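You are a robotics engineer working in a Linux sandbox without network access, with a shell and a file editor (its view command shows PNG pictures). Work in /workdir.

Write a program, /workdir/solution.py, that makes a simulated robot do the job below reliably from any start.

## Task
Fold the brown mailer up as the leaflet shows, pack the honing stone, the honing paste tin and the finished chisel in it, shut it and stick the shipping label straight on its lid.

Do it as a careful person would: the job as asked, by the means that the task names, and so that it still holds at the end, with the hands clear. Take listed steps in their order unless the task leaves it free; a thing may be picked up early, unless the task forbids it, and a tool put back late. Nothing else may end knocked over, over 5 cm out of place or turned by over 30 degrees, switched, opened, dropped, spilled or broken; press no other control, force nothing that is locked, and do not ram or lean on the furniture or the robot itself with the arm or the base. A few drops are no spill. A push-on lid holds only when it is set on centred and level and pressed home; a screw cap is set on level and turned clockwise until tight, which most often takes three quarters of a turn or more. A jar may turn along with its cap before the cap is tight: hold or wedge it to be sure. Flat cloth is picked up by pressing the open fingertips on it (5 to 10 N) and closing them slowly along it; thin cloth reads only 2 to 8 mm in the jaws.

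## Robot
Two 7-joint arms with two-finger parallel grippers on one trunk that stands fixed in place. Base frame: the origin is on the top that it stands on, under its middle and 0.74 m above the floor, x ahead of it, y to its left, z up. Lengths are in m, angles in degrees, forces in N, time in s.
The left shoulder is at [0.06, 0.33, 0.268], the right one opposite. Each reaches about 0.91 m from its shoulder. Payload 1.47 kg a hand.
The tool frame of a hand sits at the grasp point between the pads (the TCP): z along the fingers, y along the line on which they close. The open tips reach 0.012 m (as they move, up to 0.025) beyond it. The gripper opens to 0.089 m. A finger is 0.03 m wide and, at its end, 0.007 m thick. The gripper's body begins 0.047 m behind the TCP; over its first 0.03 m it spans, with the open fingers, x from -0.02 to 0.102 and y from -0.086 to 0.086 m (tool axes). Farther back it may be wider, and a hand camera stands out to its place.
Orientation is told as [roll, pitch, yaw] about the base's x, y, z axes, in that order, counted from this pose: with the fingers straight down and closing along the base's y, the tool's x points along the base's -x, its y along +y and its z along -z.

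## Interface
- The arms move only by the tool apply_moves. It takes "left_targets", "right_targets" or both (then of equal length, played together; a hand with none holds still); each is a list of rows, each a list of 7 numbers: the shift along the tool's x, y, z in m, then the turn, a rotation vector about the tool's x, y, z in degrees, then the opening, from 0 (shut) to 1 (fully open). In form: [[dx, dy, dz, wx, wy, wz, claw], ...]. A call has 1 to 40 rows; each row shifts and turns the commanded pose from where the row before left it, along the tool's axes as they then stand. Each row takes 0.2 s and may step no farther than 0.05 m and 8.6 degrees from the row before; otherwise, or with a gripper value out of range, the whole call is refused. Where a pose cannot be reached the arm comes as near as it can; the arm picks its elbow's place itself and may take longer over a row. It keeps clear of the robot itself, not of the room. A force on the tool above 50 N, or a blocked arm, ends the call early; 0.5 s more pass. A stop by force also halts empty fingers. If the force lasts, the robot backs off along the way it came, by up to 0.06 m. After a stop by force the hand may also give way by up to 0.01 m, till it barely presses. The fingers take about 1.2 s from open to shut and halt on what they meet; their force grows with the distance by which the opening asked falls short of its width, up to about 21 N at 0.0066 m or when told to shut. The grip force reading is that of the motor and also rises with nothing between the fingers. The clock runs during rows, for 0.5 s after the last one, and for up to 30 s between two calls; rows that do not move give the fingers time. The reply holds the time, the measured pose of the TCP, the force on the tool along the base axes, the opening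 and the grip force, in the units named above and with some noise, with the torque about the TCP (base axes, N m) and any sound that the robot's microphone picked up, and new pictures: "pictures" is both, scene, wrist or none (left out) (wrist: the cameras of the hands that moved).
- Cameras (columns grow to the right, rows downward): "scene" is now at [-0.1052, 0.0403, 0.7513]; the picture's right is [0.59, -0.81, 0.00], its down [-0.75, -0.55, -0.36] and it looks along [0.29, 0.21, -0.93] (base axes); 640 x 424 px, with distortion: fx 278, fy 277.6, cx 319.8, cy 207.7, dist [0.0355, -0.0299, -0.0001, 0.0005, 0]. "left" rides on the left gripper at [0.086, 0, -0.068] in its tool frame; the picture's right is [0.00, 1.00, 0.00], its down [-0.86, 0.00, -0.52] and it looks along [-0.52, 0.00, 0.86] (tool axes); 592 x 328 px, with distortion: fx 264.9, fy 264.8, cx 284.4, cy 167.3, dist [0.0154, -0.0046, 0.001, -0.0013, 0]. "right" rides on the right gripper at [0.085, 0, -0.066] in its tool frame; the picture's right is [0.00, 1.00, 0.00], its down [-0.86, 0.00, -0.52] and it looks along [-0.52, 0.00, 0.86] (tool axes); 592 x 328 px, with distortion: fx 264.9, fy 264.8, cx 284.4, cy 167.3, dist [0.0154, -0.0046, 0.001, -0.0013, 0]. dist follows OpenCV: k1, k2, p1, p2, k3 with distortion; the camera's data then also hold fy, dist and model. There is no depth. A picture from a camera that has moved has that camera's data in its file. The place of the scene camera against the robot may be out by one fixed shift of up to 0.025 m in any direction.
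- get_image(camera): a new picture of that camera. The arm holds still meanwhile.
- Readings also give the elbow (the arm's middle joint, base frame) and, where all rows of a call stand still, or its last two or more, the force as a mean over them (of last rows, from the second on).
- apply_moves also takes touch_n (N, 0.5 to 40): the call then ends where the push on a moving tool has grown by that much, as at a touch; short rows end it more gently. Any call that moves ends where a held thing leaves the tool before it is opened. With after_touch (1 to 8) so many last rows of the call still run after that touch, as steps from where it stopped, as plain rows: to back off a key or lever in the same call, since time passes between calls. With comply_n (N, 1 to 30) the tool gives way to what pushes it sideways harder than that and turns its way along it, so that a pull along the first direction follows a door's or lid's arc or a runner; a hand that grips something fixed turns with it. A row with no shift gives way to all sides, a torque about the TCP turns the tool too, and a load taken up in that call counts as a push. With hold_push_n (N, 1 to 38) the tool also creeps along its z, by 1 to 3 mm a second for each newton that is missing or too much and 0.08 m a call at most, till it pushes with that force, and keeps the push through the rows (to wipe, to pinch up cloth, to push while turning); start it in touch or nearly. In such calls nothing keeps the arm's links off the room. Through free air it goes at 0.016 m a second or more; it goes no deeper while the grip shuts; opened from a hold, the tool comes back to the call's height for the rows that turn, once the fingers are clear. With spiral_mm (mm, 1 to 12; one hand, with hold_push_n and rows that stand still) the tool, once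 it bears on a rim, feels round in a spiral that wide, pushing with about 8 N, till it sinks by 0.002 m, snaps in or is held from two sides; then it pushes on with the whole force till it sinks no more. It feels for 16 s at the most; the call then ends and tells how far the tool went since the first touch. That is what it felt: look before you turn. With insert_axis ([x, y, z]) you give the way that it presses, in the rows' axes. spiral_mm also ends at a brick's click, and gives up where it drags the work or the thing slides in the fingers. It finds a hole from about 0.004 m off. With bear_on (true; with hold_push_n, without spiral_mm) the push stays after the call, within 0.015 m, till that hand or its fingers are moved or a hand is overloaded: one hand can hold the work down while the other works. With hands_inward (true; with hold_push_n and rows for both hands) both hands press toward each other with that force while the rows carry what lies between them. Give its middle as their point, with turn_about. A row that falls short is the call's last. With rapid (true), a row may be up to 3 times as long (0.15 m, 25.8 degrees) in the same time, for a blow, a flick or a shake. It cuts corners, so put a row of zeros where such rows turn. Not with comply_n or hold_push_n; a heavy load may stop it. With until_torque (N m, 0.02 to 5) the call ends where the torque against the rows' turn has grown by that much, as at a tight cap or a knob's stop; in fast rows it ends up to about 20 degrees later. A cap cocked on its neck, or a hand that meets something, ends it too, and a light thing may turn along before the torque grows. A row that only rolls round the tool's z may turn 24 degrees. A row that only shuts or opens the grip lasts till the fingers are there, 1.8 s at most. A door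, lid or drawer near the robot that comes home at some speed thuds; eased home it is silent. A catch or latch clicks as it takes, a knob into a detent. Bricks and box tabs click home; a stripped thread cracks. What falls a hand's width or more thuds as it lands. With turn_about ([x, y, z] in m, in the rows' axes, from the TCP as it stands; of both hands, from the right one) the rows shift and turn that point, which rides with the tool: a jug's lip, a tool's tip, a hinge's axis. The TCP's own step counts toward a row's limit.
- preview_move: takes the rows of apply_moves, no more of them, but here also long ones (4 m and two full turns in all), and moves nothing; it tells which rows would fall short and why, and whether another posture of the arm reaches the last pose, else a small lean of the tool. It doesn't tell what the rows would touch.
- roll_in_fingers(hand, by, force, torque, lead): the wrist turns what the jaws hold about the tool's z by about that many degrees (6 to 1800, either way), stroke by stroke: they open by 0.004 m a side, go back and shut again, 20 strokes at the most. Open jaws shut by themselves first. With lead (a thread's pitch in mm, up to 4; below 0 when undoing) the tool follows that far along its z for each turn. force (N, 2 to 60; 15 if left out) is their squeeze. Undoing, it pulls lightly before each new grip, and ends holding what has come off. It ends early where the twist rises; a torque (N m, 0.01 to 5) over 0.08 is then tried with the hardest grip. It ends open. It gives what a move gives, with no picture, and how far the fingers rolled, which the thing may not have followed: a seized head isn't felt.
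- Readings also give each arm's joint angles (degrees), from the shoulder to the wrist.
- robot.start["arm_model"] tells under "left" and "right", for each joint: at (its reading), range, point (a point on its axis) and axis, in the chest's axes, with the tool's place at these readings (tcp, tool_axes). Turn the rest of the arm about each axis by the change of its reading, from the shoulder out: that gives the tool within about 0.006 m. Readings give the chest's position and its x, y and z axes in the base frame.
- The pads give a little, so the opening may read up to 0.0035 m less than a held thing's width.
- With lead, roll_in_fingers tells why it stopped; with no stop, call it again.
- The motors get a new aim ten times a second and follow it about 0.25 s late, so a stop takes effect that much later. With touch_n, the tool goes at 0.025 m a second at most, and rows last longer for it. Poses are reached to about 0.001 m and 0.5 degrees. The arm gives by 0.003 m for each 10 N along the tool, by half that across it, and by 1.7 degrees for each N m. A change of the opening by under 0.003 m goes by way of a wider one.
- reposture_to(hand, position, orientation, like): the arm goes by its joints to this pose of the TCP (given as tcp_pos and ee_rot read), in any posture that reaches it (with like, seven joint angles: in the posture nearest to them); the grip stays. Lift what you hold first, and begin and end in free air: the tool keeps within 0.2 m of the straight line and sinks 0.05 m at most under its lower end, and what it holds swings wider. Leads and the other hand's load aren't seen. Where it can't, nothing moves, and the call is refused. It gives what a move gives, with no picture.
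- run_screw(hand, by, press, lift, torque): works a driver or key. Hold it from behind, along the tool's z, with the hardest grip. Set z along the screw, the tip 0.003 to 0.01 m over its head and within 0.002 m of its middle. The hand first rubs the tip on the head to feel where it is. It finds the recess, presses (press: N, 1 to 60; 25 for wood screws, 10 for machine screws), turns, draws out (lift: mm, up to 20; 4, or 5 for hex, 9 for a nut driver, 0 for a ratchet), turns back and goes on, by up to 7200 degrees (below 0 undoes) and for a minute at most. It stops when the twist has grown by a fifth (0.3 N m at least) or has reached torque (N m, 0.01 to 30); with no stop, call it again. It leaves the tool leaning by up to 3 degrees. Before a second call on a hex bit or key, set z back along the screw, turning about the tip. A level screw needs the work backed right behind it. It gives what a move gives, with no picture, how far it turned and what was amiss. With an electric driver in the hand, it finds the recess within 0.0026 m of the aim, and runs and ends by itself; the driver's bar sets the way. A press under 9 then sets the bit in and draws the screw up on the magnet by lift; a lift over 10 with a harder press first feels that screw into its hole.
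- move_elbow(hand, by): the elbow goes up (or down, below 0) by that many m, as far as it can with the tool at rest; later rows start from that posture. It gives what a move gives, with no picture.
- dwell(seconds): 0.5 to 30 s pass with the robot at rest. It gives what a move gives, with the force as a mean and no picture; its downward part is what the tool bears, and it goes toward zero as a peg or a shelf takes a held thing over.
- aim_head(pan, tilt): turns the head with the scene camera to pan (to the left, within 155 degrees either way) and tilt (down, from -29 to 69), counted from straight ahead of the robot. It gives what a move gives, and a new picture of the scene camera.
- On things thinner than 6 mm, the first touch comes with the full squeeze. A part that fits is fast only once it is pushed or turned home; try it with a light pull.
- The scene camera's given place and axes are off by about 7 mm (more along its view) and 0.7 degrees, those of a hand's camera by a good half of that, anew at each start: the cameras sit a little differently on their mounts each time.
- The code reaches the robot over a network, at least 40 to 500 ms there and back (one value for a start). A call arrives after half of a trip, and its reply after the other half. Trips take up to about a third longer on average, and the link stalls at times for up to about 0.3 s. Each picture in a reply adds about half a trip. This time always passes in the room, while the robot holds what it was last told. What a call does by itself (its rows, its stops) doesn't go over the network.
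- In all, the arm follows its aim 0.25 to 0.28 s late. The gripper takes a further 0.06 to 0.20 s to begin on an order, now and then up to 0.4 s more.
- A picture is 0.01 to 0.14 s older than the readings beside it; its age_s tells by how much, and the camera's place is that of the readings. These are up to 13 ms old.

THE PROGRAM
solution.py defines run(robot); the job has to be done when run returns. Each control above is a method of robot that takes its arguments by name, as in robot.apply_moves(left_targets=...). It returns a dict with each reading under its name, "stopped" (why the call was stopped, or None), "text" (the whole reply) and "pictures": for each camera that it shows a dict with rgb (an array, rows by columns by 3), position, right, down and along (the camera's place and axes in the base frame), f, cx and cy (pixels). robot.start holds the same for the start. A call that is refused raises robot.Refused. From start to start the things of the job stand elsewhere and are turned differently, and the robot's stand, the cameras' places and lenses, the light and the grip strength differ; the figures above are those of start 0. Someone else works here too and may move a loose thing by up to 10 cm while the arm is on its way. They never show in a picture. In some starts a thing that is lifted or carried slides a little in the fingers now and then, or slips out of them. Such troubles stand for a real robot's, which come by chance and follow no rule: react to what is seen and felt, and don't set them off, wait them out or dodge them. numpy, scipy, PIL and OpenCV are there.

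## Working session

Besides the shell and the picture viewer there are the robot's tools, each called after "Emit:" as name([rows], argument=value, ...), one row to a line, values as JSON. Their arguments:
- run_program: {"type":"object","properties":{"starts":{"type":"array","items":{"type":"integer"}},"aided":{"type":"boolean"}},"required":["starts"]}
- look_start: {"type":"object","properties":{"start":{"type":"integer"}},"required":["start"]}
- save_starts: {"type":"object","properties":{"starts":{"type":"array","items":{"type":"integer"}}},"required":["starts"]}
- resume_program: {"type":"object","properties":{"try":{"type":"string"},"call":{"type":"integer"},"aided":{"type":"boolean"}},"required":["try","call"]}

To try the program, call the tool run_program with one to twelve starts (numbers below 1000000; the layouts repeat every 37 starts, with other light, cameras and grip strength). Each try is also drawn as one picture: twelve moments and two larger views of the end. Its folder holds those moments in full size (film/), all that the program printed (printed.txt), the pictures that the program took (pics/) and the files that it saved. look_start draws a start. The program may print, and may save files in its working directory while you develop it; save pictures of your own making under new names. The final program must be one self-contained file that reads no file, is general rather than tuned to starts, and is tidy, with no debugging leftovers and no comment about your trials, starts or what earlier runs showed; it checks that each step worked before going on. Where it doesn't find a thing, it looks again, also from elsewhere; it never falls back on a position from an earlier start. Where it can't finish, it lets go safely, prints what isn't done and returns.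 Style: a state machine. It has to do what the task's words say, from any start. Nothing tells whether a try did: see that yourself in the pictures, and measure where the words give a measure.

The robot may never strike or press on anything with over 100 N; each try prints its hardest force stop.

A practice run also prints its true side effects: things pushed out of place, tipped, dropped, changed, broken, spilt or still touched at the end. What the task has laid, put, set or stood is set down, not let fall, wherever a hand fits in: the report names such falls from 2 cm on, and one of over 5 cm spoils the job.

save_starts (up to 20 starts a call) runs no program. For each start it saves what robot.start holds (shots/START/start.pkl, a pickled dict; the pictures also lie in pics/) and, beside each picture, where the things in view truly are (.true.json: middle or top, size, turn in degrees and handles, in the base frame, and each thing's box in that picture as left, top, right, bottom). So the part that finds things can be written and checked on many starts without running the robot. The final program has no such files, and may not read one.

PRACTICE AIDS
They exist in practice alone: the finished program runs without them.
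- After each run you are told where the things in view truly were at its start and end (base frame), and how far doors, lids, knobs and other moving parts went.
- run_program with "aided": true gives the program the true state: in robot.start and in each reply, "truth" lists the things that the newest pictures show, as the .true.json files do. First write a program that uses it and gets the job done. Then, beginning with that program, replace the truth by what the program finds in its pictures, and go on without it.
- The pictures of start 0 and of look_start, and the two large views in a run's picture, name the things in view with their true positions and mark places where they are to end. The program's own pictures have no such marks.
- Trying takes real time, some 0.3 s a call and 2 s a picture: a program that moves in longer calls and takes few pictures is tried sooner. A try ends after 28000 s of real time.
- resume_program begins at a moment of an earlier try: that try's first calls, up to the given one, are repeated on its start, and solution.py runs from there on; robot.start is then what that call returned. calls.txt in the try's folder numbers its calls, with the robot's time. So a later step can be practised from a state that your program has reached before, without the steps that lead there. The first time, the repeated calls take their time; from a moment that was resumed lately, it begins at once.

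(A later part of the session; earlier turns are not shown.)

```bash
cd /workdir; cat src/k_job.py src/f_room.py
```

```text
# ---------------------------------------------------------------- the job

MOST_TRIES = 4                      # at any one step


class Job(Handling, Seeing, Room, Folding, Packing, Labelling):
    """A state machine: what is seen and felt of the mailer and the things decides the next step."""

    def __init__(self, robot):
        self.rig = Rig(robot)
        self.box = self.label = self.feeder = self.taken = None
        self.table = vec(0.5, -0.8, 0.8)    # its front edge, right end and left end
        self.items, self.packed = {}, {}    # things on the table; places of those in the tray
        self.busy, self.cameras, self.places, self.zones, self.settled, self.tries = {}, {}, {}, {}, {}, {}
        self.costs = {}  #DEBUG
        self.label_state, self.try_number = "on its feeder", 1

    def begin(self, name):
        pass

    def stages_left(self):
        """The stages from the one that is due on. What is folded tells how far the work has come."""
        folds, stages = self.box.folds, list(STAGES)
        ears = np.array([[folds[name, side] >= EAR_SET for name in ("front ear", "back ear")] for side in SIDES])
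        if all(self.is_rolled(side) for side in SIDES):
            done = [True] * 6 + [folds["wing", 1] >= WING_SET, folds["wing", -1] >= WING_SET, folds["tuck"] >= 38]
        elif any(self.is_rolled(side) for side in SIDES):
            done = [True] * 5
        else:
            done = [*(ears.any() | (vec(folds["back"], folds["front"], folds["back"]) > (12, 78, 45))), *ears.all(1)]
        return stages[-1:] if folds["lid"] >= 80 else stages[(done + [False]).index(False):]

    def next_step(self):
        """The step that is due, with its arguments, or None when the job is done."""
        if not self.places:
            return (self.survey,)
        if self.box.tipped:
            return (self.right_mailer,)
        for name in ITEMS:
            if name not in self.items and name not in self.packed:
                return self.search, name
        folds, stages = self.box.folds, self.stages_left()
        if len(stages) > 1 and not any(self.holds(hand, "side wall") for hand in HANDS):
            name = self.in_the_way(stages)
            if name:
                return self.shift_aside, name
        stage = stages[0]
        if stage == "lift":
            return (self.raise_front_wall if folds["front"] < 35 else self.start_back_wall,)
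        if stage in ("front", "back"):
            return (self.crease_front_wall if stage == "front" else self.raise_back_wall,)
        if stage == "sides":
            first = self.places[stage][1]
            return self.fold_side, -first if self.is_rolled(first) else first
        if stage == "tuck":
            return (self.fold_tuck,)
        if stage != "finish":
            return self.fold_ears if stage[0] == "ears" else self.fold_wing, stage[1]
        if folds["lid"] < 80 and self.label_state != "in hand":
            for name in ITEMS:
                if name not in self.packed:
                    blocked = name == CHISEL and self.packed[STONE][0] > -0.034 and self.tries.get(("push_stone_back",), 0) < 2
                    return (self.push_stone_back,) if blocked else (self.pack, name)
            return (self.shut,)
        step = {"on its feeder": self.take_label, "in hand": self.lay_label, "laid": self.press_label}.get(self.label_state)
        return step and (step,)

    def run(self):
        while step := self.next_step():
            name = (step[0].__name__, *step[1:])
            self.try_number = self.tries[name] = self.tries.get(name, 0) + 1
            if self.try_number > MOST_TRIES:
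                print("gave up at the step:", *name)
                break
            self.begin(name)
            if not self.attempt(*step):
                self.recover()
        if self.label_state == "in hand":
            self.attempt(self.return_label)
        self.free_hands()
        for part in self.undone():
            print("not done:", part)

    def attempt(self, action, *arguments):
        try:
            action(*arguments)
        except (Failed, self.rig.robot.Refused) as trouble:
            print("trouble:", trouble)
            for hand in HANDS:
                self.rig.resync(hand)
            return False
        return True

    def free_hands(self):
        """Each hand lets go, the one that holds the work last, and gets out of the way."""
        for hand in list(reversed(self.busy)):
            if self.busy[hand][0] in ITEMS:
                self.attempt(self.put_back, hand)
            self.attempt(self.let_go, hand)
        for hand in [hand for hand in HANDS if not self.attempt(self.stand_by, hand)]:
            self.attempt(self.stand_by, hand)

    def recover(self):
        self.free_hands()
        if self.places and not self.attempt(self.observe, {}):
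            self.attempt(self.search_mailer)

    def undone(self):
        """What the task asks for and is not so."""
        if not self.places:
            return ["everything"]
        done = {"folding the mailer up": len(self.stages_left()) == 1}
        done |= {"packing the " + name: name in self.packed for name in ITEMS}
        done |= {"shutting the lid": self.box.folds["lid"] >= 80, "sticking the label on": self.label_state == "pressed",
                 "getting the label straight": self.label_state != "pressed" or abs(self.label[1] - self.box.facing) < 8}
        return [part for part in done if not done[part]]


def run(robot):
    Job(robot).run()


# ---------------------------------------------------------------- finding room on the table

def stage_poses(stage, side, label_side):
    """For a mailer at the origin: the mailer, the points of it that must be on the table, and the most
    telling moments of that stage, each with the waypoints of one hand or both."""
    own, far, flat = near_hand(side), near_hand(-side), Mailer((0, 0), 0)
    if stage == "lift":
        moments = [{own: base_lifted(flat, side, tilt), far: on_flat_lid(flat, -side)} for tilt in (0, 90)]
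        return flat.folded({"front": 65}), [(-0.04, 0.1), (-0.04, -0.1)], moments + [{own: on_front_wall(flat, side, 102)}]
    if stage in ("front", "back"):
        box, ahead = flat.folded(STARTED), 0.018 if stage == "front" else -0.01
        poses = front_path(box, side)[::16] if stage == "front" else back_path(box, side)[::8]
        feet = [(0.018, 0.19 * side), (ahead, 0.08 * side), (-0.02, 0)]
        return box, feet, [{own: on_flat_side(flat, side), far: pose} for pose in poses]
    if stage == "sides":
        box = flat.folded(EARS_IN)
        moments = [{far: on_back_ear(box, -side, 50, 0.33)}]
        moments += [{far: on_back_ear(box, -side, 84), own: pose} for pose in
                    lid_back_path(box.folded({"back": 84}), side)[::4] + [under_side(box, side)] + side_path(box, side)[18::18]]
        moments += [{own: on_side_wall(box, side), far: pose} for pose in [under_side(box, -side)] + side_path(box, -side)[18::18]]
        return box, [(0.02, 0.1), (0.02, -0.1)], moments
    if stage in ("tuck", ("wing", side)):
        box = flat.folded(TRAY)
        poses = [on_tuck(box, side, -6, 0), on_tuck(box, side, -52, 104)] if stage == "tuck" else [
            on_wing(box, side, 0, 0), on_wing(box, side, 6, 125), pinch_path(box.folded({("wing", side): 64}), side)[0]]
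        return box, [(0.035, -0.105 * side), (0.01, 0.105 * side)], [{far: on_side_top(box, -side), own: pose} for pose in poses]
    if stage == "finish":
        box = flat.folded(OPEN)
        moments = [{own: lowering_path(box, side)[0]}]
        moments += [{far: backstop(box, -side, 0.02), own: pose} for pose in (lowering_path(box, side)[-1], on_lid(box, side, 0, 12, 0.65))]
        moments += [{near_hand(label_side): pose, near_hand(-label_side): on_laid_label(box, -label_side)}
                    for pose in (laying_path(box, label_side)[-1], off_label(box, label_side))]
        return box, [(0.05, 0.06), (0.05, -0.06)], moments
    box = flat.folded(WALLS_UP)
    moments = [{far: holding(box, -side, 89), own: pose} for pose in ear_path(box, -1, side)[::7] + ear_path(box, 1, side)[::21]]
    return box, [(0.03, 0)], moments


BLANK_STAGES = {"lift": SIDES, "front": SIDES, "back": SIDES, ("ears", 1): (1,), ("ears", -1): (-1,), "sides": SIDES}
STAGES = BLANK_STAGES | {("wing", 1): (1,), ("wing", -1): (-1,), "tuck": SIDES, "finish": SIDES}
SWAP = 0.15                         # the cost of holding the blank by its other side for the second wall


def moving_costs(stage, first, second):
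    """Of sliding the mailer between these poses before that stage; least where a hand holds it anyway."""
    distances = np.linalg.norm((second - first) * vec(1, 1, 0.002), axis=-1)
    return 0.5 * distances + (distances > 0.001) * (0.3 if stage == "back" else 0.02 if stage in BLANK_STAGES else 0.15)


def costs_to_come(poses, costs):
    """For each stage and pose: the least that the stages after it will cost."""
    later, rest = {}, 0
    for stage in reversed(STAGES):
        later[stage], total = rest, costs[stage] + rest
        total = np.minimum(total, total.min(0) + SWAP) if stage == "back" else total.min(0)
        rest = (total[..., None, :] + moving_costs(stage, poses[:, None], poses)).min(-1)
    return later


def overlaps(points, poses, others):
    """At which of its poses a thing with these points comes close to the others, as seen from above."""
    return spatial.cKDTree(points[:, :2]).query(seen_from(others, poses)[..., :2], distance_upper_bound=0.02)[0].min(1) < 0.02


class Room:
    """Works out where on the table each stage of the work is done, and where things can wait."""

    def feeder_points(self, front=0.05):
        """Points on the feeder, as far ahead as front: the label reaches beyond its body."""
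        centre, facing = self.feeder
        top = spread(np.array([(front, 0.06), (front, -0.06), (-0.095, -0.06), (-0.095, 0.06)]), 0.015)
        return np.vstack([np.c_[top, np.full(len(top), z)] for z in (0, -0.035, -0.07)]) @ turn(UP, facing).T + centre

    def standing_points(self):
        points = self.box.points()
        return points[points[:, 2] > 0.01]

    def note_obstacles(self):
        if self.places:
            self.rig.keep_off(self.box.points(), self.feeder_points(), *(item.points() for item in self.items.values()),
                              hard=self.feeder_points(0.017))
        else:
            self.rig.keep_off([(x, y, 0.09) for x in np.arange(0, 0.5, 0.04) for y in np.arange(-0.8, 0.8, 0.04)])

    def awkwardness(self, hand, waypoints, about, margin, swivel=0):
        """A cost for each waypoint, which is nought where the arm is at ease and has room; and the arm's balls."""
        arm = self.rig.arms[hand]
        joints, off = arm.natural(np.array([pose[0] for pose in waypoints]), np.array([pose[1] for pose in waypoints]), swivel)
        centres, radii = balls = arm.balls(joints, waypoints[0][2])
        gaps = (about.query(centres[:, :-UPPER_ARM_BALLS], distance_upper_bound=0.1)[0] - radii[:-UPPER_ARM_BALLS]).min(1)
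        ease, wrist, elbow = arm.ease(joints, balls, self.rig.edge), np.degrees(joints[:, 5]), np.degrees(joints[:, 3])
        costs = 10 * (off > 0.003) + 3 * np.maximum(0, 0.06 - ease) + 40 * np.maximum(0, 0.012 - ease) + 40 * np.maximum(0, margin - gaps)
        return costs + 0.01 * np.maximum(0, 15 - wrist) + np.interp(elbow, (15, 45, 70), (1.5, 0.1, 0)), balls

    def rate(self, stage, side, poses):
        """For each pose of the mailer: how awkward that stage would be there, and the points that it takes up
        just above the table."""
        box, feet, moments = stage_poses(stage, side, self.label_side)
        about, card = self.rig.surroundings(self.feeder_points()), box.points(0.03)
        turns = Rotation.from_euler("z", poses[:, 2:], degrees=True).as_matrix()
        costs = 40 * np.maximum(0, placed(np.c_[feet, np.zeros(len(feet))], poses)[..., 0].max(1) - self.table[0])
        costs += 40 * np.maximum(0, 0.015 - self.feeder_tree.query(placed(card, poses), distance_upper_bound=0.1)[0].min(1))
        costs += 40 * np.maximum(0, np.where(card[:, 2] < 0.05, 0.012, -0.005) - trunk_gap(placed(card, poses))).max(1)
        low, worst = [card[card[:, 2] < 0.035]], np.zeros(len(poses))
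        for moment in moments:
            balls = []
            for hand, (place, axes, grip) in moment.items():
                cost, hull = self.awkwardness(hand, [(at[0], rotation @ axes, grip) for at, rotation in zip(placed(place[None], poses), turns)],
                                              about, 0.015)
                worst, fingers = np.maximum(worst, cost), place + hand_points(grip)[::7] @ axes.T
                balls.append(hull)
                low.append(fingers[fingers[:, 2] < 0.035])
            if len(balls) == 2:
                links = [balls_gap((a[0][:, HAND_BALLS + 3:], a[1][HAND_BALLS + 3:]), b) for a, b in (balls, balls[::-1])]
                worst = np.maximum(worst, 30 * np.maximum(0, 0.003 - balls_gap(*balls)) + 8 * np.maximum(0, 0.05 - np.min(links, 0)))
        return costs + worst, np.vstack(low)

    def plan_places(self):
        """Picks the hand that takes the label, a place and a side for each stage, and the hands for the front wall."""
        fixed, self.feeder_tree = self.rig.surroundings(), spatial.cKDTree(self.feeder_points())
        reaching = {side: self.awkwardness(near_hand(side), [on_label(self.label, side, 5, 0, 0.2, out) for out in (0, 0.05)], fixed, 0.01)
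                    for side in SIDES}
        self.label_side = min(SIDES, key=lambda side: reaching[side][0].max() - 0.05 * side)
        starts = {side: min((self.rate_start(side, lean), lean) for lean in (0, 8, 14, 20, 26)) for side in SIDES}
        ahead = min(self.table[0] - 0.03, 0.39)
        poses = np.array([(x, y, facing) for x in {0.365, *np.minimum(ahead + vec(0.05, 0.025, 0, -0.025, -0.05, -0.08), 0.39)}
                          for y in np.arange(-0.24, 0.25, 0.04) if self.table[1] + 0.15 < y < self.table[2] - 0.15
                          for facing in range(-30, 31, 10)])
        costs, lows = {}, {}
        for stage, sides in STAGES.items():
            rated, lows[stage] = zip(*(self.rate(stage, side, poses) for side in sides))
            costs[stage] = np.array(rated) + 0.001 * np.abs(poses[:, 2])
        costs["lift"] += [[starts[side][0]] for side in SIDES]
        centres, radii = reaching[self.label_side][1]
        shut = spatial.cKDTree(Mailer((0, 0), 0, SHUT).points(0.03))
        gaps = shut.query(seen_from(np.vstack(centres), poses), distance_upper_bound=0.1)[0] - np.tile(radii, 2)
        costs["finish"] += 30 * np.maximum(0, 0.02 - gaps.min(1))
        self.choose_places(poses, costs, lows)
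        self.front_side = self.places["lift"][1]
        self.base_lean = starts[self.front_side][1]

    def choose_places(self, poses, costs, lows):
        """Stage by stage, the pose that is best with the way to it, the items in its way and all that comes after."""
        blank, last = Mailer((0, 0), 0, {"front": 65}).points(0.04), vec(*self.box.centre[:2], self.box.facing)
        items, later = [item.points()[:, :2] @ np.eye(2, 3) for item in self.items.values()], costs_to_come(poses, costs)
        for stage, sides in STAGES.items():
            moving, ways = blank if stage in BLANK_STAGES else lows[stage][0], [last + (poses - last) * part for part in (0.33, 0.67)]
            narrow = min(0.015, self.feeder_tree.query(placed(blank, last[None]))[0].min() - 0.002)
            total = costs[stage] + moving_costs(stage, last, poses)
            total += 40 * np.maximum(0, narrow - np.min([
                self.feeder_tree.query(placed(moving, way), distance_upper_bound=0.02)[0].min(1) for way in ways], 0))
            for item in items:
                swept = np.any([overlaps(moving, way, item) for way in ways], 0)
                total += [0.07 * (swept | overlaps(low, poses, item)) for low in lows[stage]]
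            if stage == "back":
                total += [[SWAP * (side != self.places["front"][1])] for side in sides]
            side, best = np.unravel_index((total + later[stage]).argmin(), total.shape)
            self.costs[stage] = total[side, best]  #DEBUG
            last = poses[best]
            self.places[stage] = Mailer(last[:2], last[2]), sides[side]
            self.zones[stage] = np.vstack([placed(lows[stage][side], last[None])[0], *(placed(moving, way[[best]])[0] for way in ways)])[:, :2]
            items = [item for item in items if spatial.distance.cdist(item[:, :2], self.zones[stage]).min() >= 0.02]

    def rate_start(self, side, lean):
        """How awkward it would be to raise the front wall with the hand of that side, the other leaning that much."""
        box, about = self.box, self.rig.surroundings(self.feeder_points())
        edge = tip_at(box.at(FRONT + 0.055, 0.028 * side, 0.04), tool_axes(box.x), 0)
        work, balls = self.awkwardness(near_hand(side), [edge, on_front_wall(box, side, 65)], about, 0.01)
        hold, hull = self.awkwardness(near_hand(-side), [on_base(box, side, lean)], about, 0.01)
        return work.max() + hold[0] + 30 * max(0, 0.003 - balls_gap(balls, hull).min()) + 0.008 * lean

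    def zone(self, stages):
        """What the mailer takes up now, and with the fingers in these stages."""
        front = self.box.folded({"front": 0}).at(FRONT + WALL + 0.02, np.linspace(-0.09, 0.09, 7)[:, None])
        return spatial.cKDTree(np.vstack([self.box.points()[:, :2], front[:, :2] if self.box.folds["front"] < 35 else np.zeros((0, 2)),
                                          *(self.zones[stage] for stage in stages)]))

    def in_the_way(self, stages):
        """The name of an item that lies in the way of these stages, or None."""
        zone = self.zone(stages)
        gaps = {name: zone.query(item.points()[:, :2])[0].min() for name, item in self.items.items()}
        return min(gaps, key=gaps.get) if min(gaps.values(), default=1) < 0.017 else None

    def depots(self, item):
        """Free places for an item: on the table, and clear of the work that is left and of everything else."""
        zone = self.zone(self.stages_left())
        rest = spatial.cKDTree(np.vstack([self.feeder_points()] + [thing.points() for thing in self.items.values() if thing.name != item.name])[:, :2])
        poses = np.array([(x, y, facing) for x in np.arange(0.06, self.table[0], 0.025) for y in np.arange(self.table[1], self.table[2], 0.025)
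                          for facing in range(0, 360, 45)])
        points = placed(Item(item.name, (0, 0, 0), 0).points(), poses)
        free = ((points[..., 0] < self.table[0] - 0.012) & (points[..., 1] > self.table[1] + 0.012) & (points[..., 1] < self.table[2] - 0.012)
                & (trunk_gap(points) > 0.02)).all(1)
        poses, points = poses[free], points[free, :, :2]
        room = np.minimum(zone.query(points, distance_upper_bound=0.1)[0].min(1) - 0.032, rest.query(points, distance_upper_bound=0.1)[0].min(1) - 0.04)
        poses = poses[room > 0]
        return [Item(item.name, (x, y, 0), facing) for x, y, facing in poses[::len(poses) // 300 + 1]]
```

```bash
cd /workdir; cat src/ac_rig.py src/d_handling.py
```

```text
# ---------------------------------------------------------------- moving

MARGINS = vec(0.035, 0.02, 0.018, 0.0)          # that an arm keeps in free air: see Rig.gaps
JOINT_WEIGHTS = vec(30, 30, 20, 25, 15, 15, 6)   # steps to the radian, when a way is looked over
LEAST_GAPS = vec(-0.012, -1, -0.018, -0.02)     # and at its work; the balls are larger than the arm


def rows_of(start, waypoints, step, swing):
    """One pose per row. A waypoint is (position, axes, grip); what is left out or None stays."""
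    (position, axes, grip), poses = start, []
    for waypoint in waypoints:
        given = (*waypoint, None, None)[:3]
        goal, goal_axes, grip = (old if new is None else new for new, old in zip(given, (position, axes, grip)))
        spin = Rotation.from_matrix(axes.T @ goal_axes).as_rotvec()
        rows = max(np.linalg.norm(goal - position) / step, np.degrees(np.linalg.norm(spin)) / swing)
        rows = max(1, int(np.ceil(rows - 1e-6)))
        for part in np.arange(1, rows + 1) / rows:
            poses.append((position + (goal - position) * part, axes @ Rotation.from_rotvec(spin * part).as_matrix(), grip))
        position, axes = goal, goal_axes
    return poses


class Rig:
    """The robot, with the commanded pose of each hand kept in the base frame."""

    def __init__(self, robot):
        self.robot = robot
        self.reply = robot.start
        self.arms = {hand: Arm(hand, robot.start) for hand in HANDS}
        self.aim, self.grip = {}, {}
        self.loaded = set()         # hands whose commanded pose has crept away in a force-controlled move
        self.load = {hand: np.zeros((0, 3)) for hand in HANDS}      # points of what a hand carries, in its tool frame
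        self.edge = 0.5             # of the table, ahead of the robot
        self.keep_off()
        for hand in HANDS:
            self.resync(hand)
            self.grip[hand] = float(np.clip(self.width(hand) / SPAN, 0, 1))

    def call(self, name, **arguments):
        self.reply = {**self.reply, **getattr(self.robot, name)(**arguments)}
        return self.reply

    def pose(self, hand):
        axes = Rotation.from_euler("xyz", self.reply[hand + "_ee_rot"], degrees=True).as_matrix()
        return vec(*self.reply[hand + "_tcp_pos"]), axes @ HOME_AXES

    def joints(self, hand):
        return np.radians(self.reply[hand + "_joint angles"])

    def balls(self, hand):
        return self.arms[hand].balls(self.joints(hand)[None], self.width(hand) / SPAN)

    def width(self, hand):
        return self.reply[hand + "_gripper_width"]

    def force(self, hand):
        return vec(*self.reply[hand + "_wrist_force"])

    def tip(self, hand, side=None):
        position, axes = self.pose(hand)
        return position + tip_offset(axes, self.width(hand) / SPAN, side)

    def resync(self, hand):
        self.aim[hand] = self.pose(hand)

    def play(self, paths, step=0.045, swing=8.4, carrying=False, **options):
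        """Runs waypoints for one or both hands. Returns why the move ended early, or None.
        Card that slips off the fingers ends it only when they are carrying."""
        plans = {hand: rows_of((*self.aim[hand], self.grip[hand]), path, step, swing) for hand, path in paths.items()}
        length = max(len(plan) for plan in plans.values())
        for hand, plan in plans.items():
            self.check(hand, plan)
        for plan in plans.values():
            plan += plan[-1:] * (length - len(plan))
        for first in range(0, length, 40):
            targets = {}
            for hand, plan in plans.items():
                rows = targets[hand + "_targets"] = []
                for goal, goal_axes, grip in plan[first:first + 40]:
                    position, axes = self.aim[hand]
                    spin = np.degrees(Rotation.from_matrix(axes.T @ goal_axes).as_rotvec())
                    rows.append([float(v) for v in (*(axes.T @ (goal - position)), *spin, grip)])
                    self.aim[hand], self.grip[hand] = (goal, goal_axes), grip
            reply = self.call("apply_moves", **targets, **options)
            short = np.array(re.findall(r"short by ([\d.]+) m and ([\d.]+) degrees", reply["text"]), float).reshape(-1, 2)
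            reason = reply["stopped"] or ("out of reach" if (short > (0.006, 6)).any() else None)
            for hand in plans:
                if "hold_push_n" in options:
                    self.loaded.add(hand)
                if reason or len(short) or hand in self.loaded:
                    self.resync(hand)
                if "hold_push_n" not in options:
                    self.loaded.discard(hand)
            if reason and "held thing left" in reason and not carrying:
                row = re.search(r"row (\d+)", reason)
                rest = first + int(row[1]) - 1 if row else min(first + 40, length) - 1
                return self.play({hand: plan[rest:] for hand, plan in plans.items()}, step, swing, **options)
            if reason:
                return reason
        return None

    def check(self, hand, poses):
        """Refuses poses on which the arm would come to harm."""
        postures, reached = self.arms[hand].follow(self.joints(hand)[None], poses)
        if not reached.all():
            raise NoWay("a pose is out of the " + hand + " arm's reach")
        gaps = self.gaps(hand, postures[0], poses[-1][2])
        if (gaps.min(0) < np.minimum(gaps[0] - 0.004, LEAST_GAPS)).any():
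            self.why = gaps[0], gaps.min(0)  #DEBUG
            raise NoWay("the " + hand + " arm has no room for a move")

    def together(self, paths, **options):
        """As play, where nothing but a touch that was asked for may end the move. Tells whether one did."""
        reason = self.play(paths, **options)
        if reason and "changed by as much as was asked" not in reason:
            raise Failed("a move ended early: " + reason)
        return bool(reason)

    def move(self, hand, waypoints, **options):
        return self.together({hand: waypoints}, **options)

    def shift(self, hand, by, grip=None, **options):
        return self.move(hand, [(self.aim[hand][0] + by, None, grip)], **options)

    def set_grip(self, hand, grip):
        return self.move(hand, [(None, None, grip)])

    def withdraw(self, hand, by):
        """Draws a hand back along its fingers, or as nearly so as the arm can."""
        back = -self.aim[hand][1][:, 2]
        for direction, part in ((back, 1), (back + UP, 1), (UP, 1), (back, 0.5), (UP, 0.5)):
            try:
                return self.shift(hand, part * by * unit(direction))
            except NoWay:
                continue
        return None

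    def travel(self, hand, goal, then=(), carrying=False):
        """Brings a hand to goal through free air, in a posture from which it can go on along the waypoints then."""
        start = (*self.aim[hand], self.grip[hand])
        goal = rows_of(start, [goal], 9, 360)[-1]
        lifted, first = self.clear_of(hand, self.joints(hand), start)
        for posture in self.postures_for(hand, goal, then):
            hover, last = self.clear_of(hand, posture, goal)
            way = (carrying and self.way_between(hand, first, last, self.edge - 0.015)) or self.way_between(hand, first, last)
            if way is not None:
                break
        else:
            raise NoWay("no free way was found for the " + hand + " hand")
        if lifted is not start:
            self.move(hand, [lifted], carrying=carrying)
        way = np.vstack([self.arms[hand].stops(a, b) for a, b in zip(way, way[1:])])
        places, axes = self.arms[hand].chain(way)[:2]
        places[-1], axes[-1] = hover[:2]
        for posture, pose in zip(way, zip(places, axes)):
            self.swing(hand, posture, pose, carrying)
        if hover is not goal or goal[2] != start[2]:
            self.move(hand, [hover, goal], carrying=carrying)

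    def swing(self, hand, posture, pose, carrying):
        """Goes straight to a posture, joint by joint; where the robot will not, the hand takes that way in rows."""
        orientation = Rotation.from_matrix(pose[1] @ HOME_AXES).as_euler("xyz", degrees=True)
        for _ in range(2):
            try:
                reason = self.call("reposture_to", hand=hand, position=pose[0].tolist(), orientation=orientation.tolist(),
                                   like=np.degrees(posture).tolist())["stopped"]
            except self.robot.Refused:
                places, axes = self.arms[hand].chain(np.linspace(self.joints(hand), posture, 16)[1:-1])[:2]
                self.move(hand, [*zip(places, axes), pose], carrying=carrying)
                return
            self.loaded.discard(hand)
            self.aim[hand] = self.pose(hand) if reason else pose
            if not reason:
                return
            if carrying or "held thing left" not in reason:
                break
        raise Failed("a move ended early: " + reason)

    def postures_for(self, hand, goal, then):
        """The postures in which the arm can take a pose and the waypoints after it; the roomiest first."""
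        arm, swivels = self.arms[hand], vec(0, 25, -25, 50, -50)
        joints, off = arm.natural(np.tile(goal[0], (5, 1)), np.tile(goal[1], (5, 1, 1)), swivels)
        postures, reached = arm.follow(joints, [goal] + rows_of(goal, then, 0.06, 15))
        gaps = np.array([self.gaps(hand, row[1:], goal[2]).min(0) for row in postures])
        room = np.minimum(gaps - MARGINS, 0.02)[:, [0, 2, 3]].sum(1) - 0.0001 * np.abs(swivels)
        fit = reached.all(1) & (off < 0.003) & (gaps >= LEAST_GAPS + 0.004).all(1)
        return [postures[k, 1] for k in np.argsort(-room) if fit[k]][:2]

    def clear_of(self, hand, posture, pose):
        """The nearest pose above or behind this one in which the hand has room all round, and its posture."""
        options = []
        for direction in (UP, -pose[1][:, 2], unit(UP + 2 * side_of(hand) * EY)):
            poses = [pose] + [(pose[0] + by * direction, *pose[1:]) for by in np.arange(0.015, 0.22, 0.015)]
            (postures,), (reached,) = self.arms[hand].follow(posture[None], poses)
            gaps = np.minimum(*(self.gaps(hand, postures[1:], grip) for grip in (pose[2], self.grip[hand])))
            fit = np.logical_and.accumulate(reached & (gaps >= np.minimum(gaps[0] - 0.002, LEAST_GAPS + 0.004)).all(1))
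            room = np.where(fit, np.minimum(gaps - MARGINS, 0.005) @ vec(0.5, 1, 0.5, 0) - 0.0004 * np.arange(len(gaps)), -1)
            end = room.argmax()
            options.append((room[end] + 3 * gaps[:end + 1, 1].min(), poses[end], postures[end + 1]))
        return max(options, key=lambda option: option[0])[1:]

    def way_between(self, hand, first, last, bound=np.inf):
        """Postures from first to last, with room for the arm on the straight way from each to the next, and with the
        hand no farther ahead than bound; or None. Trees of such ways are grown from both ends till they meet."""
        arm, ends = self.arms[hand], np.array([first, last])
        end_places, end_gaps = arm.chain(ends)[0], self.gaps(hand, ends, self.grip[hand])

        def farthest(a, b):
            """How far the arm gets on the way from a to b."""
            postures = np.linspace(a, b, int(np.abs(b - a) @ JOINT_WEIGHTS) + 3)
            places = arm.chain(postures)[0]
            away = 0.15 * np.linalg.norm(places[:, None] - end_places, axis=2)
            needed = np.minimum(MARGINS, (end_gaps - 0.005 + away[..., None]).min(1))
            free = (self.gaps(hand, postures, self.grip[hand]) >= needed).all(1)
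            free &= places[:, 0] < max(bound, end_places[:, 0].max() + 0.01)
            return b if free.all() else postures[max(0, free.argmin() - 3)]

        def grow(tree, toward):
            branch = tree[np.linalg.norm((np.array([way[-1] for way in tree]) - toward) * JOINT_WEIGHTS, axis=1).argmin()]
            end = farthest(branch[-1], toward)
            if np.abs(end - branch[-1]).max() < 0.05 and end is not toward:
                return branch
            tree.append(branch + [end])
            return tree[-1]

        if farthest(first, last) is last:
            return [first, last]
        trees = [[first]], [[last]]
        for number, posture in enumerate(arm.sample(ends, 400)):
            way = grow(trees[number % 2], posture)
            rest = grow(trees[1 - number % 2], way[-1])
            if rest[-1] is way[-1]:
                way = (way + rest[-2::-1])[::-1 if number % 2 else 1]
                for at in range(len(way)):
                    seen = (k for k in range(len(way) - 1, at + 1, -1) if farthest(way[at], way[k]) is way[k])
                    del way[at + 1:next(seen, at + 1)]
                return way
        return None

    def lift_elbow(self, hand):
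        """Brings up an elbow that has sunk to one side, while the hand stays."""
        arm, (position, axes) = self.arms[hand], self.pose(hand)
        postures = np.vstack([self.joints(hand), arm.natural(position[None], axes[None])[0]])
        sunk = np.diff(arm.chain(postures)[2][:, 3, 2])[0]
        gaps = self.gaps(hand, postures, self.grip[hand])
        if sunk > 0.008 and (gaps[1] > np.minimum(gaps[0], MARGINS) - 0.002).all():
            self.call("move_elbow", hand=hand, by=float(sunk))

    def gaps(self, hand, postures, grip):
        """For each posture, as in MARGINS: the arm's distance from the other one, the hand's and the arm's from what
        stands about, and its ease."""
        arm = self.arms[hand]
        centres, radii = balls = arm.balls(postures, grip)
        places, axes = arm.chain(postures)[:2]
        centres = np.concatenate([places[:, None] + self.load[hand] @ axes.transpose(0, 2, 1), centres], 1)
        radii, split = np.r_[np.full(len(self.load[hand]), 0.015), radii], len(self.load[hand]) + HAND_BALLS
        about = self.obstacles.query(centres[:, :-UPPER_ARM_BALLS], distance_upper_bound=0.15)[0]
        about = np.minimum(about, centres[:, :-UPPER_ARM_BALLS, 2]) - radii[:-UPPER_ARM_BALLS]
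        hard = self.hard.query(balls[0][:, :HAND_BALLS], distance_upper_bound=0.15)[0] - balls[1][:HAND_BALLS] - 0.008
        return np.stack([balls_gap((centres, radii), self.balls(other(hand))), about[:, :split].min(1),
                         np.c_[about[:, split:], hard].min(1), arm.ease(postures, balls, self.edge)], 1)

    def surroundings(self, *point_sets):
        return spatial.cKDTree(np.vstack([TRUNK, LEAFLET + self.edge * EX, *point_sets]))

    def keep_off(self, *point_sets, hard=np.zeros((0, 3))):
        """Notes what stands about. A hand at its work may touch these, but not the hard one."""
        self.obstacles, self.hard = self.surroundings(*point_sets), spatial.cKDTree(hard)

    def push(self, hand, waypoints, direction, force, **options):
        """Runs waypoints while the hand keeps up a force along direction."""
        axis = [float(v) for v in self.aim[hand][1].T @ unit(direction)]
        return self.move(hand, waypoints, hold_push_n=force, insert_axis=axis, **options)

    def press(self, hand, force, bias=0.0):
        """From just above a surface: down to the touch, then a push that lasts while the other hand works.
        The arm pushes askew at first; that is taken out, but for the sideways force bias."""
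        if not self.shift(hand, -0.03 * UP, touch_n=4, step=0.005):
            raise Failed("nothing was felt under the holding hand")
        self.push(hand, STILL * 3, -UP, force / 2, bear_on=True)
        for ahead, wanted in ((1.7, 0), (1, bias), (1, bias)):
            askew = ahead * self.force(hand) * vec(1, 1, 0) + wanted
            if ahead > 1 or np.linalg.norm(askew) > 2:
                self.push(hand, [(self.aim[hand][0] + 0.00055 * part * askew,) for part in (0.5, 1, 1)], -UP, force, bear_on=True)


# ---------------------------------------------------------------- holding and letting go

class Handling:
    """Keeps track of what each hand is at, so that it can always get away."""

    def engage(self, hand, kind, opening=None, back=0.06):
        self.busy.pop(hand, None)
        self.busy[hand] = (kind, opening, back)

    def holds(self, hand, kind):
        return hand in self.busy and self.busy[hand][0] == kind

    def let_go(self, *hands):
        for hand in hands:
            if hand in self.busy:
                _, opening, back = self.busy.pop(hand)
                if opening is not None:
                    self.rig.set_grip(hand, opening)
                self.rig.load[hand] = np.zeros((0, 3))
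                self.rig.withdraw(hand, back)

    def stand_by(self, *hands):
        """Takes hands out of the way, to where their cameras watch the mailer."""
        for hand in hands:
            self.let_go(hand)
            if not self.places:
                self.go(hand, parked(hand))
                continue
            centre = self.box.centre
            post = view(vec(max(centre[0], 0.3) - 0.02, centre[1], 0.1), 52 * side_of(hand), 0.39, 52)
            if np.linalg.norm(post[0] - self.rig.aim[hand][0]) > 0.04:
                try:
                    self.note_obstacles()
                    self.rig.travel(hand, post)
                except NoWay:
                    self.go(hand, parked(hand))

    def go(self, hand, waypoint, then=(), carrying=False):
        """Takes a hand through free air; the other one makes way if it must and can."""
        self.note_obstacles()
        try:
            self.rig.travel(hand, waypoint, then, carrying)
        except NoWay:
            if other(hand) in self.busy:
                raise
            self.rig.travel(other(hand), parked(other(hand)))
            self.rig.travel(hand, waypoint, then, carrying)

    def reach(self, hand, kind, way, opening=None, back=0.06):
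        """Brings a hand to the start of the way on which it is to work on something."""
        self.let_go(hand)
        self.go(hand, way[0], way[1:])
        self.engage(hand, kind, opening, back)

    def grasp(self, hand, kind, way, opening=0.3):
        """Takes hold of the card at the start of that way, coming along the fingers."""
        self.reach(hand, kind, [backed(way[0], 0.04), *way], opening, 0.07)
        if self.rig.move(hand, way[:1], touch_n=9):
            raise Failed("a finger landed on the " + kind)
        self.rig.set_grip(hand, 0)
        if self.rig.width(hand) < 0.0015:
            raise Failed("the " + kind + " was not caught")

    def hold_down(self, hand, kind, waypoint, force, bias=0.0):
        if not self.holds(hand, kind):
            self.reach(hand, kind, [moved(waypoint, 0.018 * UP), waypoint], back=0.05)
            self.rig.press(hand, force, bias)

    def carry(self, hand, goal):
        """Slides the mailer over the table to goal, by the grip that this hand has on it."""
        way = carrying_path(self.rig.aim[hand], self.box, goal)
        self.rig.move(hand, [moved(pose, 0.0025 * UP) for pose in way] + way[-1:], step=0.02, swing=4)
        self.box = self.box.moved(goal.centre, goal.facing)
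        self.look()

    def astray(self, stage):
        """Whether the mailer is off the place where that stage of the work has room; a second try is stricter."""
        goal, slack = self.places[stage][0], 1 if self.try_number == 1 else 0.35
        return np.linalg.norm(goal.centre - self.box.centre) > 0.02 * slack or abs(goal.facing - self.box.facing) > 5 * slack

    def bring(self, stage, side=None):
        """Sees that the mailer stands at the place for that stage; with side, that hand ends holding its front wall."""
        goal, box = self.places[stage][0], self.box
        if side is None and not self.astray(stage):
            return
        grips = [hand for hand in HANDS if self.holds(hand, "front wall") or (side is None and self.holds(hand, "side wall"))]
        hand = near_hand(side) if side else grips[0] if grips else min(HANDS, key=lambda hand: self.awkwardness(
            hand, carrying_path(holding(box, side_of(hand), 89), box, goal), self.rig.surroundings(self.feeder_points()), 0.02)[0].max())
        if hand not in grips:
            if not self.holds(other(hand), "flat side"):
                self.stand_by(other(hand))
            self.let_go(hand)
            box = self.look()
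            self.grasp(hand, "front wall", carrying_path(holding(box, side_of(hand), box.folds["front"], 0.4), box, goal), 0.4)
        self.stand_by(other(hand))
        if hand not in grips:
            self.look()
        if self.astray(stage):
            self.carry(hand, goal)
```

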